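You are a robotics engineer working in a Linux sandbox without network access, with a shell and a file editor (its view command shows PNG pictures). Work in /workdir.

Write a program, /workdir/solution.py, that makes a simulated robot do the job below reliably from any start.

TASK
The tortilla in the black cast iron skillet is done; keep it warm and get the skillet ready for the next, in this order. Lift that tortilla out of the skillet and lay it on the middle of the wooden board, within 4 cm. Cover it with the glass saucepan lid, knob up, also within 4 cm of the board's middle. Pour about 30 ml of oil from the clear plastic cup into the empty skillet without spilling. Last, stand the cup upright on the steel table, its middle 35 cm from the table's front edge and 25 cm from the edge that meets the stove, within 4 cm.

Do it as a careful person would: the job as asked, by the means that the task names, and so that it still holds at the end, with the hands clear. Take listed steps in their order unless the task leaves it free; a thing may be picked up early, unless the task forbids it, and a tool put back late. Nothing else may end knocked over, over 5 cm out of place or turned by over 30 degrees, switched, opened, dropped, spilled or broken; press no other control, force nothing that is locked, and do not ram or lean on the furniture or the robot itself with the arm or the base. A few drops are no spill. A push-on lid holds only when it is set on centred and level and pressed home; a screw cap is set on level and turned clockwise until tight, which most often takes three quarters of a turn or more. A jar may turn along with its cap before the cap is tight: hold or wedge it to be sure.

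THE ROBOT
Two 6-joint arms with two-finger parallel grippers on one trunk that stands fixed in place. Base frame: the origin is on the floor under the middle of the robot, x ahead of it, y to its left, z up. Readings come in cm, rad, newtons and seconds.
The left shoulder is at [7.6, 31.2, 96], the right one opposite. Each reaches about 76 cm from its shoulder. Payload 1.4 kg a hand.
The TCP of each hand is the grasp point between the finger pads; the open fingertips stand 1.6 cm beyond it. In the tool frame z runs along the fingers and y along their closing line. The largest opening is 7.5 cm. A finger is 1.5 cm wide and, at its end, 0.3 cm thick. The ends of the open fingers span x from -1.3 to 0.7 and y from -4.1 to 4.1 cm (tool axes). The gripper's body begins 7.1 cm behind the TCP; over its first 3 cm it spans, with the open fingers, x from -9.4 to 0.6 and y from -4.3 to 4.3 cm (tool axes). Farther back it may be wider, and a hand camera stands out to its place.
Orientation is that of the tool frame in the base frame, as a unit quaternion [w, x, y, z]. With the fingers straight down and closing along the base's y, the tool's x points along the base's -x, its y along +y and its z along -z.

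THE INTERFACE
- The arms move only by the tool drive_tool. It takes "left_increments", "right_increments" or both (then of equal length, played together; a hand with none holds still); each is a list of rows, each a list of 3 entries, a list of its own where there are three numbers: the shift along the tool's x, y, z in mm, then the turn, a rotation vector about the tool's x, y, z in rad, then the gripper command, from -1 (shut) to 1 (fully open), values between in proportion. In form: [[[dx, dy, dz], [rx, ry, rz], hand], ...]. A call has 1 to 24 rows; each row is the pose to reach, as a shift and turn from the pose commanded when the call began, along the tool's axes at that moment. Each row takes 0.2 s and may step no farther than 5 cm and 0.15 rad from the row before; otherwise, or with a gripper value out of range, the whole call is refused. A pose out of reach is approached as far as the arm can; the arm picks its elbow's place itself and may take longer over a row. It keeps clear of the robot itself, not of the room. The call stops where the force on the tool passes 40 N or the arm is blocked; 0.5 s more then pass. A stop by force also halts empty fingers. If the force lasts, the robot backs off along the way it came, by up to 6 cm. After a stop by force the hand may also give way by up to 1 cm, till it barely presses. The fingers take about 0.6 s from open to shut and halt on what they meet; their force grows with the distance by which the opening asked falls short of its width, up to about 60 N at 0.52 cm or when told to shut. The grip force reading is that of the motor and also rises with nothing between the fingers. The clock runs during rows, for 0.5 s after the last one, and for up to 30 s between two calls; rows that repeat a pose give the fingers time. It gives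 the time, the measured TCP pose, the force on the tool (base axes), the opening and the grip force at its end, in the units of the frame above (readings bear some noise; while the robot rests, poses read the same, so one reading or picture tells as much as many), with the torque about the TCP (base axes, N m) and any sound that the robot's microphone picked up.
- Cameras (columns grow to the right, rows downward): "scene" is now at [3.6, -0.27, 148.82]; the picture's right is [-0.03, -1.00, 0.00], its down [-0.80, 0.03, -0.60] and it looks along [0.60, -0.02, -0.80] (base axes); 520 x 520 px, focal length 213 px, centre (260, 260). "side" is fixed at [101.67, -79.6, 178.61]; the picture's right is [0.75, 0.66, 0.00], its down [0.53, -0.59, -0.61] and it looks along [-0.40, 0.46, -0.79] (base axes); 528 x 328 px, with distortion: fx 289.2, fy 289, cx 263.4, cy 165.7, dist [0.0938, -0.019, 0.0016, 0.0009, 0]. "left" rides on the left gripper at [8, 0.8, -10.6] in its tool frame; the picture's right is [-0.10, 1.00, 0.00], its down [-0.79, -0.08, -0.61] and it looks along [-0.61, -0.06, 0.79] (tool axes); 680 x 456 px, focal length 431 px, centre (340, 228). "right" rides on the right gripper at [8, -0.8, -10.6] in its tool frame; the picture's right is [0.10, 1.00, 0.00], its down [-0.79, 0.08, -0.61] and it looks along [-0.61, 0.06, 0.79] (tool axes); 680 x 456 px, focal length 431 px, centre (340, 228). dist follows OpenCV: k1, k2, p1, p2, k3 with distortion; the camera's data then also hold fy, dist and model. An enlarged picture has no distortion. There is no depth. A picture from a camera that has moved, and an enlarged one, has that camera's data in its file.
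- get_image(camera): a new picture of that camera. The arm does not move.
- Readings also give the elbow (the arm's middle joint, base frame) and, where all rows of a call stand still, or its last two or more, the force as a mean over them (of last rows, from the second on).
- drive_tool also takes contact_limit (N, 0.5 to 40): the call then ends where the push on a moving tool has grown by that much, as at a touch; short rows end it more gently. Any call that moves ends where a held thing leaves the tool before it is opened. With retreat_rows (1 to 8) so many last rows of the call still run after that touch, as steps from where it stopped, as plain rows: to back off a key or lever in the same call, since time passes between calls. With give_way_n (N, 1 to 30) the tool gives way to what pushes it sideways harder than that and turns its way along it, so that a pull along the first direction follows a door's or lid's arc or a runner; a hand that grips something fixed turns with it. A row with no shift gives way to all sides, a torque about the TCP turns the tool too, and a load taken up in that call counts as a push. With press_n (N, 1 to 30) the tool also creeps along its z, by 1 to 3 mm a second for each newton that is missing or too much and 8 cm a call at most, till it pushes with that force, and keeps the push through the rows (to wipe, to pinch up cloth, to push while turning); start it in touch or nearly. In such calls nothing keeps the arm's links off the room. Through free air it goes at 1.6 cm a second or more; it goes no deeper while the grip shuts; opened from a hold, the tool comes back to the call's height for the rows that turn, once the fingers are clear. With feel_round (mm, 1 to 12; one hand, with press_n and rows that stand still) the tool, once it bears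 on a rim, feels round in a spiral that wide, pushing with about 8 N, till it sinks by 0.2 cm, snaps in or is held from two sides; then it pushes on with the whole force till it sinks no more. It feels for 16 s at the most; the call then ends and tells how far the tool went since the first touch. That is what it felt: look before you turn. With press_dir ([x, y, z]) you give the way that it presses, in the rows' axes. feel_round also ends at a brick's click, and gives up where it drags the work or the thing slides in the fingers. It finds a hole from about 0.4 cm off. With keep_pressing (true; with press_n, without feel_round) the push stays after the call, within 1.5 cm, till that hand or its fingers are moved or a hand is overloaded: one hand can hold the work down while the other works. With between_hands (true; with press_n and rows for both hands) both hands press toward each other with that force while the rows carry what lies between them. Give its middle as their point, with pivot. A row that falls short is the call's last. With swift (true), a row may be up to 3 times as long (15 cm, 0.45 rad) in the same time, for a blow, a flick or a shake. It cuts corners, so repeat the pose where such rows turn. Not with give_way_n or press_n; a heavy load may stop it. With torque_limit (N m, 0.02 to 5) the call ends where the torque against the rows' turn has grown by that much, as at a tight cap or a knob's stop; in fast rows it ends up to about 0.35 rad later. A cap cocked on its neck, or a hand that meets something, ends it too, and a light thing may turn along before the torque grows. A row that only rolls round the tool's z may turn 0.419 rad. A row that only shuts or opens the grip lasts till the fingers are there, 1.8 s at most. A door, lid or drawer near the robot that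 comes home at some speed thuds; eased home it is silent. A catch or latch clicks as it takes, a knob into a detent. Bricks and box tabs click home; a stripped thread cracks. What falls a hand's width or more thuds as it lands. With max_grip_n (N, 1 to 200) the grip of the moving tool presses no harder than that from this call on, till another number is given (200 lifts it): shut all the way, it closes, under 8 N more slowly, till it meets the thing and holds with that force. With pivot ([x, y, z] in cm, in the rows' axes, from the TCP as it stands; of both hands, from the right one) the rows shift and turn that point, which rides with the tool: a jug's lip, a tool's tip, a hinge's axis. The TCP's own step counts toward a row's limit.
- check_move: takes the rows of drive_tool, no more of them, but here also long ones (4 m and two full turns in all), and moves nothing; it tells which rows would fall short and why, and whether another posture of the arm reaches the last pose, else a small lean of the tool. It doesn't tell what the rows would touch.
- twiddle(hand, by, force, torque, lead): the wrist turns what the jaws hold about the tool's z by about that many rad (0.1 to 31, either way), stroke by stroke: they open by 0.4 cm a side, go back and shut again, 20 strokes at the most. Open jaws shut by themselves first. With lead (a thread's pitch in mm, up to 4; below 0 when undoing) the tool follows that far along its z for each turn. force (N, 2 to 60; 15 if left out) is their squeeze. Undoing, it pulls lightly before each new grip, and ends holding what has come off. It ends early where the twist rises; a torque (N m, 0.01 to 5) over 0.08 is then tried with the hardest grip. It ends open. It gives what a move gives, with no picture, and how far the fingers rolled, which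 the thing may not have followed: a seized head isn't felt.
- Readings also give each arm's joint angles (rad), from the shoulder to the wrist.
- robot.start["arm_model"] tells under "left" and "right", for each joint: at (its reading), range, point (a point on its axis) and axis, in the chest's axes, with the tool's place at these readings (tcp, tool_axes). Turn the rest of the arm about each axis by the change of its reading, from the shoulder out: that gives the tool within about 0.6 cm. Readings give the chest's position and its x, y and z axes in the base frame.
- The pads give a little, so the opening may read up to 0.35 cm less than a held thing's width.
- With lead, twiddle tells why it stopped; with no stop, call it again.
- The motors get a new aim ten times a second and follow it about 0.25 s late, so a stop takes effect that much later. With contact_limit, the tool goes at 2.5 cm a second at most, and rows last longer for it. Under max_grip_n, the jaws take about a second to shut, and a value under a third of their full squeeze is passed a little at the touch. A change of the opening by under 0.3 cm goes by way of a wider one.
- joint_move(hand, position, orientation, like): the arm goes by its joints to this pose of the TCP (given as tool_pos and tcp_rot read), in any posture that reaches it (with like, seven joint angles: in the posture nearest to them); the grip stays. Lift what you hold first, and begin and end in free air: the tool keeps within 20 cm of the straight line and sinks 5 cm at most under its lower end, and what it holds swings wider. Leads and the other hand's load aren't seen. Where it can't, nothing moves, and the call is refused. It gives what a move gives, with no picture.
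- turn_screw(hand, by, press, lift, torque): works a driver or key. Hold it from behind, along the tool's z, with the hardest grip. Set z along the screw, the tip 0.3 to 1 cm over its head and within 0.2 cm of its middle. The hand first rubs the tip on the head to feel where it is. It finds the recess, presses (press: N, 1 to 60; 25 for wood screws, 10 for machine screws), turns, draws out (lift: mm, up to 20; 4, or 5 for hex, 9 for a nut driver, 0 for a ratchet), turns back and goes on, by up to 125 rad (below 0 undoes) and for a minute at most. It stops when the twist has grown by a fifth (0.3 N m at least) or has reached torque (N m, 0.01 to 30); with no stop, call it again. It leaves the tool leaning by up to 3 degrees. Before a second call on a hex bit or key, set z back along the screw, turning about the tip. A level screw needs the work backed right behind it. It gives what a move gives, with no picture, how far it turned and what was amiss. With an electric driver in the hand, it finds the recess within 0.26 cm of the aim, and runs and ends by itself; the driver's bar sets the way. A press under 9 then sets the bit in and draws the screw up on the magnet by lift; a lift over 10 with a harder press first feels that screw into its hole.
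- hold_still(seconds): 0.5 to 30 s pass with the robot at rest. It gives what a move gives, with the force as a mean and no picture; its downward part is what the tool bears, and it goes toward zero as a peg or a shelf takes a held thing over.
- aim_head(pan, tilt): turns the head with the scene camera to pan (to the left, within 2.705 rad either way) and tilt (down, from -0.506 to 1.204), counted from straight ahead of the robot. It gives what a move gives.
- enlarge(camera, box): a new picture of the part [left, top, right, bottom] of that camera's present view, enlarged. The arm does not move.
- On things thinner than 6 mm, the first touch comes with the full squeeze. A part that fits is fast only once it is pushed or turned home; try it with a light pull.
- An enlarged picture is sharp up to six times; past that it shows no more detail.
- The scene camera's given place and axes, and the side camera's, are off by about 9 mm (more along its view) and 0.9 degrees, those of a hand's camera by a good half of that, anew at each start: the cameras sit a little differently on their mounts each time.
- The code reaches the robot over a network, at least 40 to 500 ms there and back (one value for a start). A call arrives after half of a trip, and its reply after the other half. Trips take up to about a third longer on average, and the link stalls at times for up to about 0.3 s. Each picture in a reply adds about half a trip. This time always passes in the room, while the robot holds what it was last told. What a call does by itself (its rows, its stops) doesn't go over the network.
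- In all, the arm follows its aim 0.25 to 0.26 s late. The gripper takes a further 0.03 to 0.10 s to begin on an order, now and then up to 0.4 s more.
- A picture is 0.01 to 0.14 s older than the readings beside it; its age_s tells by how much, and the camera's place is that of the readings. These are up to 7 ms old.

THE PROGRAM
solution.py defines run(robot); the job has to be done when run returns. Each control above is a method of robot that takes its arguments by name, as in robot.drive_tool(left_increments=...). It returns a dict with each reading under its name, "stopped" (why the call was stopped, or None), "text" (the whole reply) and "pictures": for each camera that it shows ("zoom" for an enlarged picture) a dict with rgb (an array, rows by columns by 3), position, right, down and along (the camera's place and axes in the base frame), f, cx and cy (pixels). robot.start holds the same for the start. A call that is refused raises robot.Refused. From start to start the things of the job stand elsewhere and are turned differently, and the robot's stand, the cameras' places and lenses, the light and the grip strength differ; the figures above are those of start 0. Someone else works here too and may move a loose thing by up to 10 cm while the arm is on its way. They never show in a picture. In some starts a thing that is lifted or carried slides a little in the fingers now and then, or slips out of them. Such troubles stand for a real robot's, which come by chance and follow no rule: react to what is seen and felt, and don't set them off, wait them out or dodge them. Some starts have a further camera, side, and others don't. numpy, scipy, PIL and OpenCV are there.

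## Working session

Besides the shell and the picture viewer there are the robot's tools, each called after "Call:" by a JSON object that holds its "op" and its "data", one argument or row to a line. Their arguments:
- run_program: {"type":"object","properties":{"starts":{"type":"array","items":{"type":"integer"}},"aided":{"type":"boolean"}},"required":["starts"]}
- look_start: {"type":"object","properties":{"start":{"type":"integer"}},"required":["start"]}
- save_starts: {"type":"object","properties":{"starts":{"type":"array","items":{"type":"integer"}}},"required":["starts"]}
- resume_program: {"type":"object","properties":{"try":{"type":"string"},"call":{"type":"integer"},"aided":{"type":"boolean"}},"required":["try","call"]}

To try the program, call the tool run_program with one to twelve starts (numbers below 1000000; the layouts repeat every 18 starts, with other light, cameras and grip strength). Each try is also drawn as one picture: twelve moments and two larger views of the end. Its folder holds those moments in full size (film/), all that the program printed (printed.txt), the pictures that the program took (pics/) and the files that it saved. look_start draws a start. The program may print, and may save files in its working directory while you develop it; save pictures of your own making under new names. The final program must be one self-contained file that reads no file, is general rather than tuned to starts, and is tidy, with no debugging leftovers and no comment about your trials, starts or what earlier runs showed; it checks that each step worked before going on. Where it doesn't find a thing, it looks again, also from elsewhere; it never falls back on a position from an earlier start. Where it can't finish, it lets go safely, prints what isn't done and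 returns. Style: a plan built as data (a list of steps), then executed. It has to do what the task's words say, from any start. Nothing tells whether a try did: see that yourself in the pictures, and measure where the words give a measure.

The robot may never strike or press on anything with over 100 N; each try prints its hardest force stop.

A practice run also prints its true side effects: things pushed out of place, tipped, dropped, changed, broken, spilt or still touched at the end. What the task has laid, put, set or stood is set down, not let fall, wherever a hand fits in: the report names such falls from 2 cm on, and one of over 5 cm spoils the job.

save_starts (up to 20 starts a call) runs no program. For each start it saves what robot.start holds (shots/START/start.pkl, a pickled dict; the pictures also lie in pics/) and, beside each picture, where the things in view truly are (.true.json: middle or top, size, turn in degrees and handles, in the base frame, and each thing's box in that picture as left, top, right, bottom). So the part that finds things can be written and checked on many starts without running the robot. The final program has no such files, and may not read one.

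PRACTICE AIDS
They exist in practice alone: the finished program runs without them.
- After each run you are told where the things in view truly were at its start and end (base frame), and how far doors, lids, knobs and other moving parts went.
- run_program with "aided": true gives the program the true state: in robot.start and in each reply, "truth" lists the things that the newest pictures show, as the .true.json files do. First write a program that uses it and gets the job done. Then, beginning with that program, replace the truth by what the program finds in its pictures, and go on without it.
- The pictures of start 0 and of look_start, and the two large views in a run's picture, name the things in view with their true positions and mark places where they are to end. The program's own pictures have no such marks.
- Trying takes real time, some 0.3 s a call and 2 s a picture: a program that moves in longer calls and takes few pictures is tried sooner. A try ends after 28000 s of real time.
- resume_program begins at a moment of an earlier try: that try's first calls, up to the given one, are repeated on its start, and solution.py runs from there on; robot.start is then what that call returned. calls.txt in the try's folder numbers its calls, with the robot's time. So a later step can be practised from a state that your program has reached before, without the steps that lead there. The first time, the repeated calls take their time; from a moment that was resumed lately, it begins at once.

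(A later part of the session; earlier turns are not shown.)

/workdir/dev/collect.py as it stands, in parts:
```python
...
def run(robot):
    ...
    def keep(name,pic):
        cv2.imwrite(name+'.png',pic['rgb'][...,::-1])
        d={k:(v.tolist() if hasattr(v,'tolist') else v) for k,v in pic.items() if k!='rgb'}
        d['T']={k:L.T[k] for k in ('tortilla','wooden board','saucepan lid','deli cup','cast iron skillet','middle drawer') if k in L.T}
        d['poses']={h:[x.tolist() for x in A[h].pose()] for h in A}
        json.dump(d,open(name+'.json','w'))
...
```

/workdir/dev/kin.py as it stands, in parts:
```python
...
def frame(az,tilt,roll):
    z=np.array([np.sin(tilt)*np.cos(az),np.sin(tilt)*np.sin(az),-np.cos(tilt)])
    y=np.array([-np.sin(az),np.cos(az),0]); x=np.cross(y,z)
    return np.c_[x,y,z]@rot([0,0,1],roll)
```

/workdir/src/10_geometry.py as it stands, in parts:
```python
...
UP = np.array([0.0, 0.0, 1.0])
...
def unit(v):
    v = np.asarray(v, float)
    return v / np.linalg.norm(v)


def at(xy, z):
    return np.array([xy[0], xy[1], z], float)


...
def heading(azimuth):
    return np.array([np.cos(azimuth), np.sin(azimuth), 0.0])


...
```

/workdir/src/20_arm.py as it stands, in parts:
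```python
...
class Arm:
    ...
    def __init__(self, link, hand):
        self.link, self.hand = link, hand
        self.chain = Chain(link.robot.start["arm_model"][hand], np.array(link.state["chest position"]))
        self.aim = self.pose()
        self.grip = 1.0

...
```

View /workdir/pics/a.png

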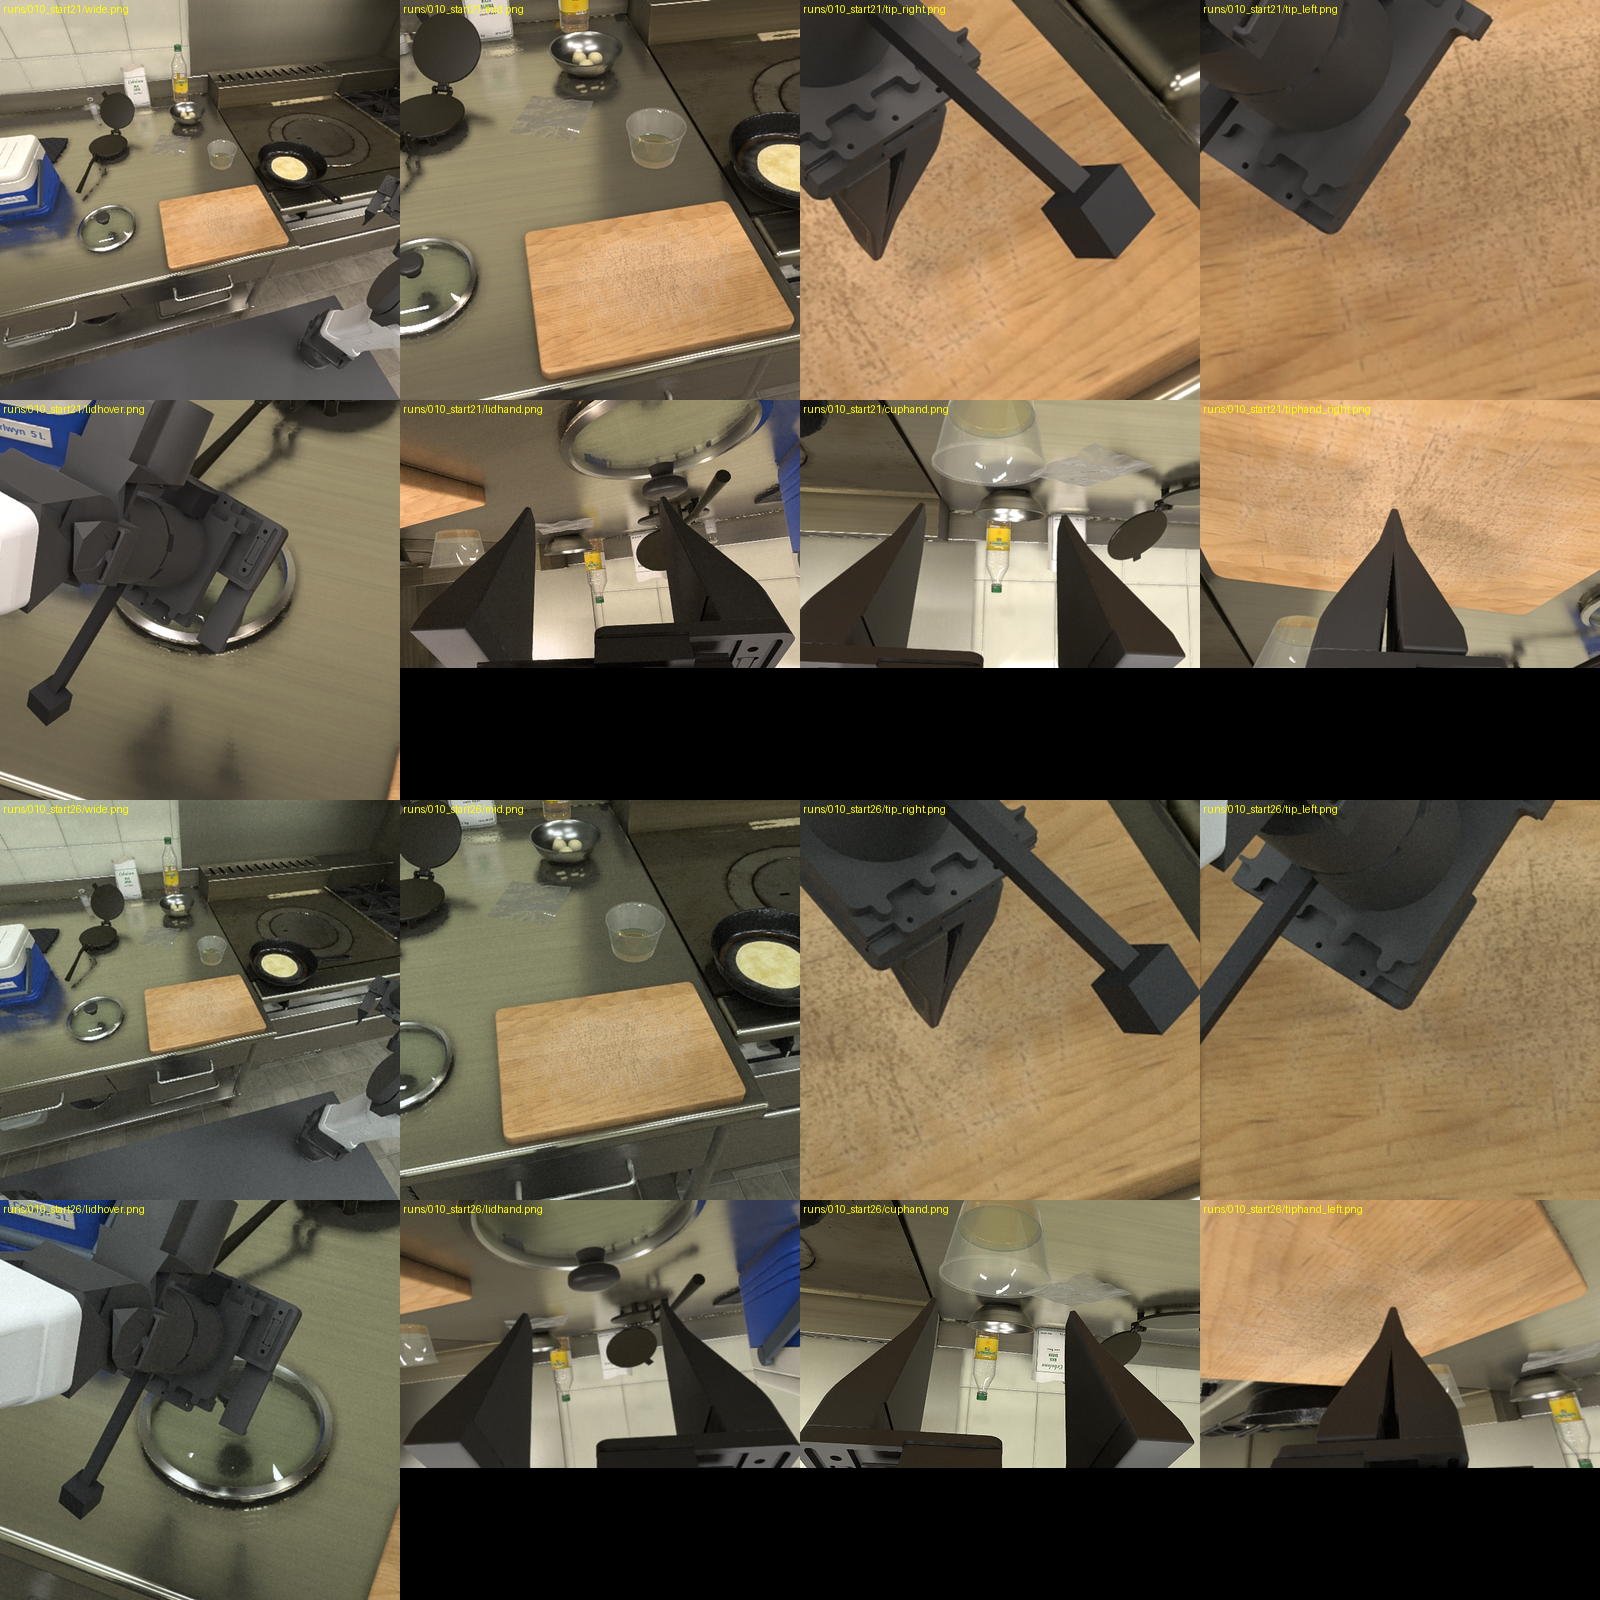

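```bash
cd /workdir/src; cat > 30_view.py <<'E'
# ---------------------------------------------------------------- pictures

class View:
    """A picture with its camera. `fix` corrects the camera's axes, in the camera's own frame."""

    def __init__(self, picture, fix=np.eye(3)):
        self.rgb = np.asarray(picture["rgb"], np.float32)
        self.eye = np.asarray(picture["position"], float)
        self.axes = np.column_stack([picture["right"], picture["down"], picture["along"]]) @ fix
        self.f = float(picture["f"])
        self.middle = np.array([picture["cx"], picture["cy"]]) - 0.5

    def project(self, points):
        d = (np.asarray(points, float) - self.eye) @ self.axes
        return self.middle + self.f * d[..., :2] / np.maximum(d[..., 2:], 1e-3)

    def ray(self, pixels):
        d = (np.asarray(pixels, float) - self.middle) / self.f
        return d @ self.axes[:, :2].T + self.axes[:, 2]

    def on_plane(self, pixels, z):
        d = self.ray(pixels)
        return self.eye + d * (z - self.eye[2]) / d[..., 2:]

    def scale(self, point):
        """Pixels to the cm at a point."""
        return self.f / np.linalg.norm(point - self.eye)

    def sample(self, image, points, outside=0.0):
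        """Values of `image` at a table (rows by columns) of points."""
        uv = self.project(points).astype(np.float32)
        return cv2.remap(image, uv[..., 0], uv[..., 1], cv2.INTER_LINEAR,
                         borderMode=cv2.BORDER_CONSTANT, borderValue=(outside,) * 4)

    def logs(self, blur=0.7):
        """The picture as logarithms, in which light and colour cast are mere offsets."""
        return np.log(cv2.GaussianBlur(self.rgb, (0, 0), blur) + 6)

    def edges(self, blur):
        """Each pixel's edge as a vector of at most unit length, at twice the angle of its normal."""
        logs = self.logs(blur)
        logs = np.dstack([logs, 1.5 * (logs[..., 1] - logs[..., 2])])
        gx, gy = cv2.Sobel(logs, -1, 1, 0), cv2.Sobel(logs, -1, 0, 1)
        xx, yy, xy = (gx * gx).sum(2), (gy * gy).sum(2), (gx * gy).sum(2)
        return np.dstack([xx - yy, 2 * xy]) / (xx + yy + 2 * np.median(xx + yy) + 1e-6)[..., None]


def grid(centre, half, step):
    """Points of a level square round `centre`."""
    ticks = np.arange(-half, half + step / 2, step)
    x, y = np.meshgrid(ticks, ticks, indexing="ij")
    return centre + np.dstack([x, y, 0 * x])


def circle(radius, z, count=60, span=(0, 2 * np.pi)):
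    """An arc round the vertical axis, as points and their tangents."""
    a = span[0] + (span[1] - span[0]) * (np.arange(count) + 0.5) / count
    return np.stack([np.column_stack([radius * np.cos(a), radius * np.sin(a), np.full(count, z)]),
                     np.column_stack([-np.sin(a), np.cos(a), np.zeros(count)])], axis=1)


def segment(start, end, count=15):
    points = np.linspace(start, end, count)
    return np.stack([points, np.tile(unit(end - start), (count, 1))], axis=1)


def agreement(view, edges, outline, places):
    """How well the picture's edges follow an outline set at each of the places: 1 at best, 0 by chance."""
    scores = []
    for part in np.array_split(places.reshape(-1, 3), 1 + places.size // 12000):
        points = part[:, None] + outline[:, 0]
        along = view.project(points + 0.05 * outline[:, 1]) - view.project(points)
        tx, ty = along[..., 0], along[..., 1]
        seen = view.sample(edges, points)
        scores.append((((ty * ty - tx * tx) * seen[..., 0] - 2 * tx * ty * seen[..., 1])
                       / (tx * tx + ty * ty + 1e-12)).mean(1))
    return np.concatenate(scores).reshape(places.shape[:-1])


def peaks(scores, places, count, spacing):
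    """The best places, no two nearer than `spacing`."""
    scores, places = scores.ravel().copy(), places.reshape(-1, 3)
    found = []
    for _ in range(count):
        best = int(np.argmax(scores))
        found.append(places[best])
        scores[np.linalg.norm(places - places[best], axis=1) < spacing] = -np.inf
    return found


def blobs(mask, least):
    """Masks of the connected patches of at least `least` pixels, the largest first."""
    count, labels, stats, _ = cv2.connectedComponentsWithStats(mask.astype(np.uint8), connectivity=4)
    order = sorted(range(1, count), key=lambda i: -stats[i, cv2.CC_STAT_AREA])
    return [labels == i for i in order if stats[i, cv2.CC_STAT_AREA] >= least]


def disc(size):
    return cv2.getStructuringElement(cv2.MORPH_ELLIPSE, (size, size))


def opened(mask, size):
    return cv2.morphologyEx(mask.astype(np.uint8), cv2.MORPH_OPEN, disc(size)) > 0


def grown(mask, size):
    return cv2.dilate(mask.astype(np.uint8), disc(size)) > 0


E
cd ../dev; cat > off.py <<'E'
import json,glob,os,sys,time
for f in sorted(glob.glob('/workdir/src/[0-5]*.py')): exec(open(f).read())
from PIL import Image
np.set_printoptions(precision=2,suppress=True,linewidth=200)
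def load(f):
    f=f.replace('.png','')
    d=json.load(open(f+'.json')); d['rgb']=np.array(Image.open(f+'.png').convert('RGB')); return d
RUNS=sorted(glob.glob('/workdir/runs/010_start*'))
def show(ims,name='/workdir/pics/a.png',cols=4,size=400):
    ims=[np.clip(np.nan_to_num(np.asarray(i,float)),0,255).astype(np.uint8) for i in ims]
    ims=[np.dstack([i]*3) if i.ndim==2 else i for i in ims]
    ims=[cv2.resize(i,(size,int(size*i.shape[0]/i.shape[1])),interpolation=cv2.INTER_AREA) for i in ims]
    h=max(i.shape[0] for i in ims); W=np.zeros((h*((len(ims)+cols-1)//cols),cols*size,3),np.uint8)
    for k,i in enumerate(ims): W[k//cols*h:k//cols*h+i.shape[0],k%cols*size:(k%cols+1)*size]=i
    Image.fromarray(W).save(name)
def dots(v,P,col=(255,0,0),im=None,r=1):
    im=np.ascontiguousarray(v.rgb.astype(np.uint8)) if im is None else im
    for u in v.project(P).reshape(-1,2): cv2.circle(im,(int(round(u[0])),int(round(u[1]))),r,col,-1)
    return im
E
python3 - <<'E'
exec(open('off.py').read())
ims=[]
for r in RUNS[:8:2]:
    v=View(load(r+'/wide')); g=grid(np.array([62,-15,90.5]),62,0.3)[::-1,::-1]
    L=v.sample(v.logs(),g,np.nan); m=np.nanmedian(L[100:300,100:260].reshape(-1,3),0); L=L-m
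    ims+=[v.sample(v.rgb,g),128+400*(L[...,0]-L[...,1]),128+400*(L[...,1]-L[...,2]),128+120*L[...,1]]
show(ims[:4]+ims[8:12],size=400)
E
```

```text
(no output)
```

View /workdir/pics/a.png

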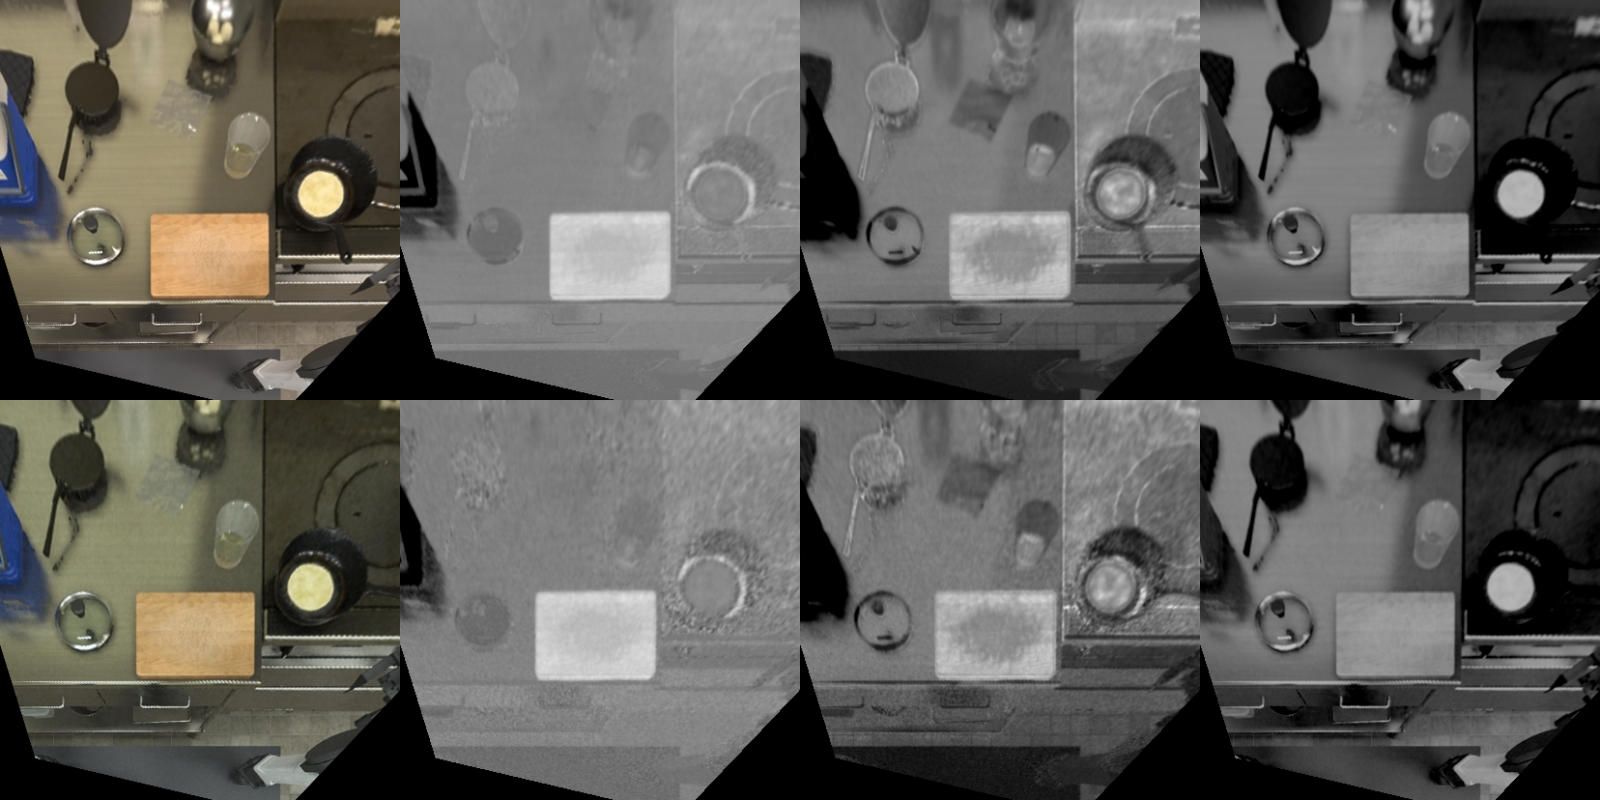

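```bash
cd /workdir/dev; python3 - <<'E'
exec(open('off.py').read())
def ch(L): return np.array([L[1],L[0]-L[1],L[1]-L[2]])
for r in RUNS:
    out=[]
    d=load(r+'/wide'); v=View(d); T=d['T']
    m=np.nanmedian(v.sample(v.logs(),grid(np.array([62,-5,90.]),28,0.5),np.nan).reshape(-1,3),0)
    for pic,name in [('wide','tortilla'),('pan','tortilla'),('wide','wooden board'),('board','wooden board'),('tip_right','wooden board')]:
        v=View(load(r+'/'+pic)); c=np.array(T[name]['centre'])
        out.append(ch(np.nanmedian(v.sample(v.logs(),grid(c,3,0.2),np.nan).reshape(-1,3),0)-m))
    print(r[-7:],ch(m),*out)
# outlines
print('lid ring r,z ; cup')
for r in RUNS:
    d=load(r+'/lid'); v=View(d); E=v.edges(1.2); c=np.array(d['T']['saucepan lid']['centre']); 
    g=grid(at(c,90),2.5,0.08); s=agreement(v,E,np.concatenate([circle(9,1.0),circle(2.17,5.2,30)]),g); p=peaks(s,g,1,1)[0]
    o=f'{r[-7:]} lid {p[:2]-c[:2]} {s.max():.2f}'
    d=load(r+'/cup'); v=View(d); E=v.edges(1.5); c=np.array(d['T']['deli cup']['centre']); 
    g=grid(at(c,90),2.5,0.08); s=agreement(v,E,np.concatenate([circle(5.8,7.6),circle(4.63,2.0)]),g); p=peaks(s,g,1,1)[0]
    o+=f' cup {p[:2]-c[:2]} {s.max():.2f}'
    d=load(r+'/pan'); v=View(d); E=v.edges(2); c=np.array(d['T']['tortilla']['centre']); 
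    g=grid(at(c,90),2.5,0.08); s=agreement(v,E,circle(7,0.6),g); p=peaks(s,g,1,1)[0]
    o+=f' tort {p[:2]-c[:2]} {s.max():.2f}'
    d=load(r+'/board'); v=View(d); L=v.logs(); red=L[...,0]-L[...,1]; thr=cv2.threshold(np.clip(red*300+50,0,255).astype(np.uint8),0,255,cv2.THRESH_OTSU)[1]
    b=blobs(opened(thr,5),1000)[0]; P=v.on_plane(np.argwhere(b)[:,::-1],91.1); rc=cv2.minAreaRect(P[:,:2].astype(np.float32)); c=np.array(d['T']['wooden board']['centre'])
    o+=f' board {np.array(rc[0])-c[:2]} {np.array(rc[1])}'
    d=load(r+'/tip_right'); v=View(d); L=v.logs(); red=L[...,0]-L[...,1]; thr=cv2.threshold(np.clip(L[...,0]*40,0,255).astype(np.uint8),0,255,cv2.THRESH_OTSU)[1]
    p,R=map(np.array,d['poses']['right']); tip=p+1.6*R[:,2]; u=v.project(tip); dirn=unit(u-v.project(p-3*R[:,2]))
    px=np.argwhere(opened(thr==0,3))[:,::-1]; px=px[np.linalg.norm(px-u,axis=1)<3.2*v.scale(tip)]; t=px[np.argmax(px@dirn)]
    o+=f' tip {(v.on_plane(t,tip[2])-tip)[:2]}'
    print(o)
E
```

```text
start21 [5.02 0.07 0.26] [0.43 0.02 0.07] [ 0.54 -0.07 -0.09] [0.16 0.15 0.04] [0.1  0.15 0.04] [0.05 0.15 0.06]
start22 [4.84 0.06 0.28] [0.45 0.02 0.08] [0.46 0.02 0.08] [0.18 0.15 0.05] [0.11 0.15 0.06] [-0.01  0.17  0.08]
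start23 [5.01 0.06 0.31] [ 0.41 -0.    0.04] [0.35 0.02 0.08] [0.18 0.15 0.04] [0.11 0.16 0.06] [-0.03  0.16  0.08]
start24 [5.   0.   0.25] [0.41 0.02 0.07] [0.46 0.01 0.04] [0.19 0.15 0.03] [0.08 0.15 0.04] [-0.02  0.15  0.06]
start26 [ 4.98 -0.    0.26] [0.41 0.02 0.07] [0.37 0.03 0.08] [0.18 0.15 0.03] [0.1  0.15 0.03] [-0.02  0.16  0.05]
start27 [5.04 0.01 0.22] [0.43 0.02 0.06] [ 0.52 -0.01 -0.07] [0.17 0.15 0.04] [0.1  0.15 0.05] [0.03 0.15 0.06]
start32 [4.89 0.07 0.28] [0.44 0.02 0.08] [0.36 0.03 0.09] [0.16 0.15 0.05] [0.04 0.16 0.06] [-0.02  0.16  0.06]
start37 [4.92 0.07 0.26] [0.44 0.02 0.06] [0.53 0.01 0.06] [0.21 0.14 0.04] [0.12 0.15 0.05] [0.02 0.16 0.05]
lid ring r,z ; cup
start21 lid [-0.5   0.14] 0.82 cup [-0.34  0.54] 0.76 tort [-0.18  0.54] 0.98 board [-0.14  0.15] [26.78 36.69] tip [-0.68  0.54]
start22 lid [ 0.62 -0.34] 0.81 cup [ 0.46 -0.82] 0.79 tort [-0.02 -0.98] 0.99 board [-0.1  -1.11] [27.37 36.66] tip [-0.43 -0.77]
start23 lid [1.34 0.22] 0.80 cup [ 1.58 -0.9 ] 0.80 tort [ 0.94 -1.54] 0.98 board [ 1.1  -1.12] [36.78 27.27] tip [ 0.62 -0.98]
start24 lid [ 0.78 -0.18] 0.73 cup [ 0.46 -0.9 ] 0.71 tort [ 0.14 -1.06] 0.98 board [ 0.24 -0.87] [26.77 36.73] tip [-0.48 -0.18]
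start26 lid [1.02 0.54] 0.70 cup [ 1.82 -0.5 ] 0.79 tort [ 1.66 -1.3 ] 0.96 board [ 1.08 -0.59] [27.41 36.68] tip [ 0.05 -0.88]
start27 lid [ 0.06 -0.9 ] 0.78 cup [-0.9  -0.58] 0.74 tort [-0.98 -0.26] 0.97 board [-0.34 -0.8 ] [37.32 26.83] tip [-1.04 -0.47]
start32 lid [0.86 0.86] 0.74 cup [ 2.06 -0.18] 0.78 tort [ 1.74 -0.9 ] 0.93 board [ 1.25 -0.4 ] [37.48 27.66] tip [ 0.73 -0.23]
start37 lid [-0.66  0.22] 0.82 cup [-0.42  0.62] 0.75 tort [0.06 0.78] 0.98 board [-0.26  0.48] [27.07 36.94] tip [-0.71  0.54]
```

```bash
cd /workdir/dev; python3 - <<'E'
exec(open('off.py').read())
def cup_outline(view,place,level=2.0):
    d=place-view.eye; a=np.arctan2(d[1],d[0]); D=np.hypot(*d[:2])
    slope=(5.6-4.3)/7.3; r_eye=4.3+slope*(view.eye[2]-place[2]); b=np.arccos(np.clip(r_eye/D,-1,1))
    sides=[segment(4.3*heading(a+np.pi+s*b),5.6*heading(a+np.pi+s*b)+7.3*UP) for s in (1,-1)]
    return np.concatenate([circle(5.8,7.6),circle(4.27+slope*level,level,40),circle(4.25,0.05,20,(a+np.pi-1.1,a+np.pi+1.1))]+sides)
def knob_outline(view,place):
    d=place-view.eye; a=np.arctan2(d[1],d[0])
    return np.concatenate([circle(9,1.0,50),circle(7.9,1.3,30),circle(2.0,5.6,12,(a-1.4,a+1.4)),circle(2.0,4.8,12,(a+np.pi-1.4,a+np.pi+1.4))])
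def search(v,fn,c,half,dz):
    E=v.edges(3.); best=None
    o=fn(v,c); G=np.stack([grid(c+z*UP,half,0.25) for z in dz]); s=agreement(v,E,o,G); p=peaks(s,G,1,1)[0]
    E=v.edges(1.3); o=fn(v,p)
    r=minimize(lambda x:-agreement(v,E,o,x[None])[0],p,method='Nelder-Mead',options=dict(initial_simplex=p+np.r_[np.zeros((1,3)),.15*np.eye(3)],xatol=.01,fatol=1e-3))
    return r.x,-r.fun,s.max(),o
ims=[]
for r in RUNS:
    d=load(r+'/cuphand'); v=View(d); c=at(d['T']['deli cup']['centre'],90); t=time.time()
    p,s,s0,o=search(v,cup_outline,c,3.5,np.arange(-2.5,2.6,.25)); ims.append(dots(v,p+o[:,0],r=2))
    out=f'{r[-7:]} f={v.f:.0f} cup {p-c} {s:.2f} {s0:.2f} {time.time()-t:.1f}s'
    d=load(r+'/lidhand'); v=View(d); c=at(d['T']['saucepan lid']['centre'],90)
    p,s,s0,o=search(v,knob_outline,c,3.5,np.arange(-2.5,2.6,.25)); ims.append(dots(v,p+o[:,0],r=2))
    print(out,f'lid {p-c} {s:.2f} {s0:.2f}')
show([i[:240,100:600] for i in ims],size=400)
E
```

```text
start21 f=431 cup [ 0.13 -0.75 -0.57] 0.55 0.55 0.6s lid [ 0.7  -1.46  0.08] 0.49 0.47
start22 f=431 cup [ 0.65 -0.17 -1.12] 0.45 0.50 0.5s lid [-1.38  1.14 -2.4 ] 0.26 0.26
start23 f=431 cup [ 1.86  0.13 -1.73] 0.44 0.46 0.4s lid [ 2.05 -0.79  0.71] 0.53 0.57
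start24 f=431 cup [3.56 0.6  1.53] 0.22 0.27 0.5s lid [2.46 0.24 2.54] 0.50 0.50
start26 f=431 cup [0.57 0.21 0.87] 0.57 0.50 0.4s lid [ 1.88 -0.9  -0.17] 0.50 0.49
start27 f=431 cup [ 1.29  0.   -1.18] 0.68 0.63 0.4s lid [ 1.4  -0.64 -1.35] 0.52 0.47
start32 f=431 cup [ 1.3  -0.23 -1.07] 0.34 0.36 0.4s lid [ 1.69 -0.83  0.13] 0.50 0.51
start37 f=431 cup [ 1.28 -0.24 -1.22] 0.61 0.54 0.4s lid [ 1.16 -0.4  -0.54] 0.49 0.49
```

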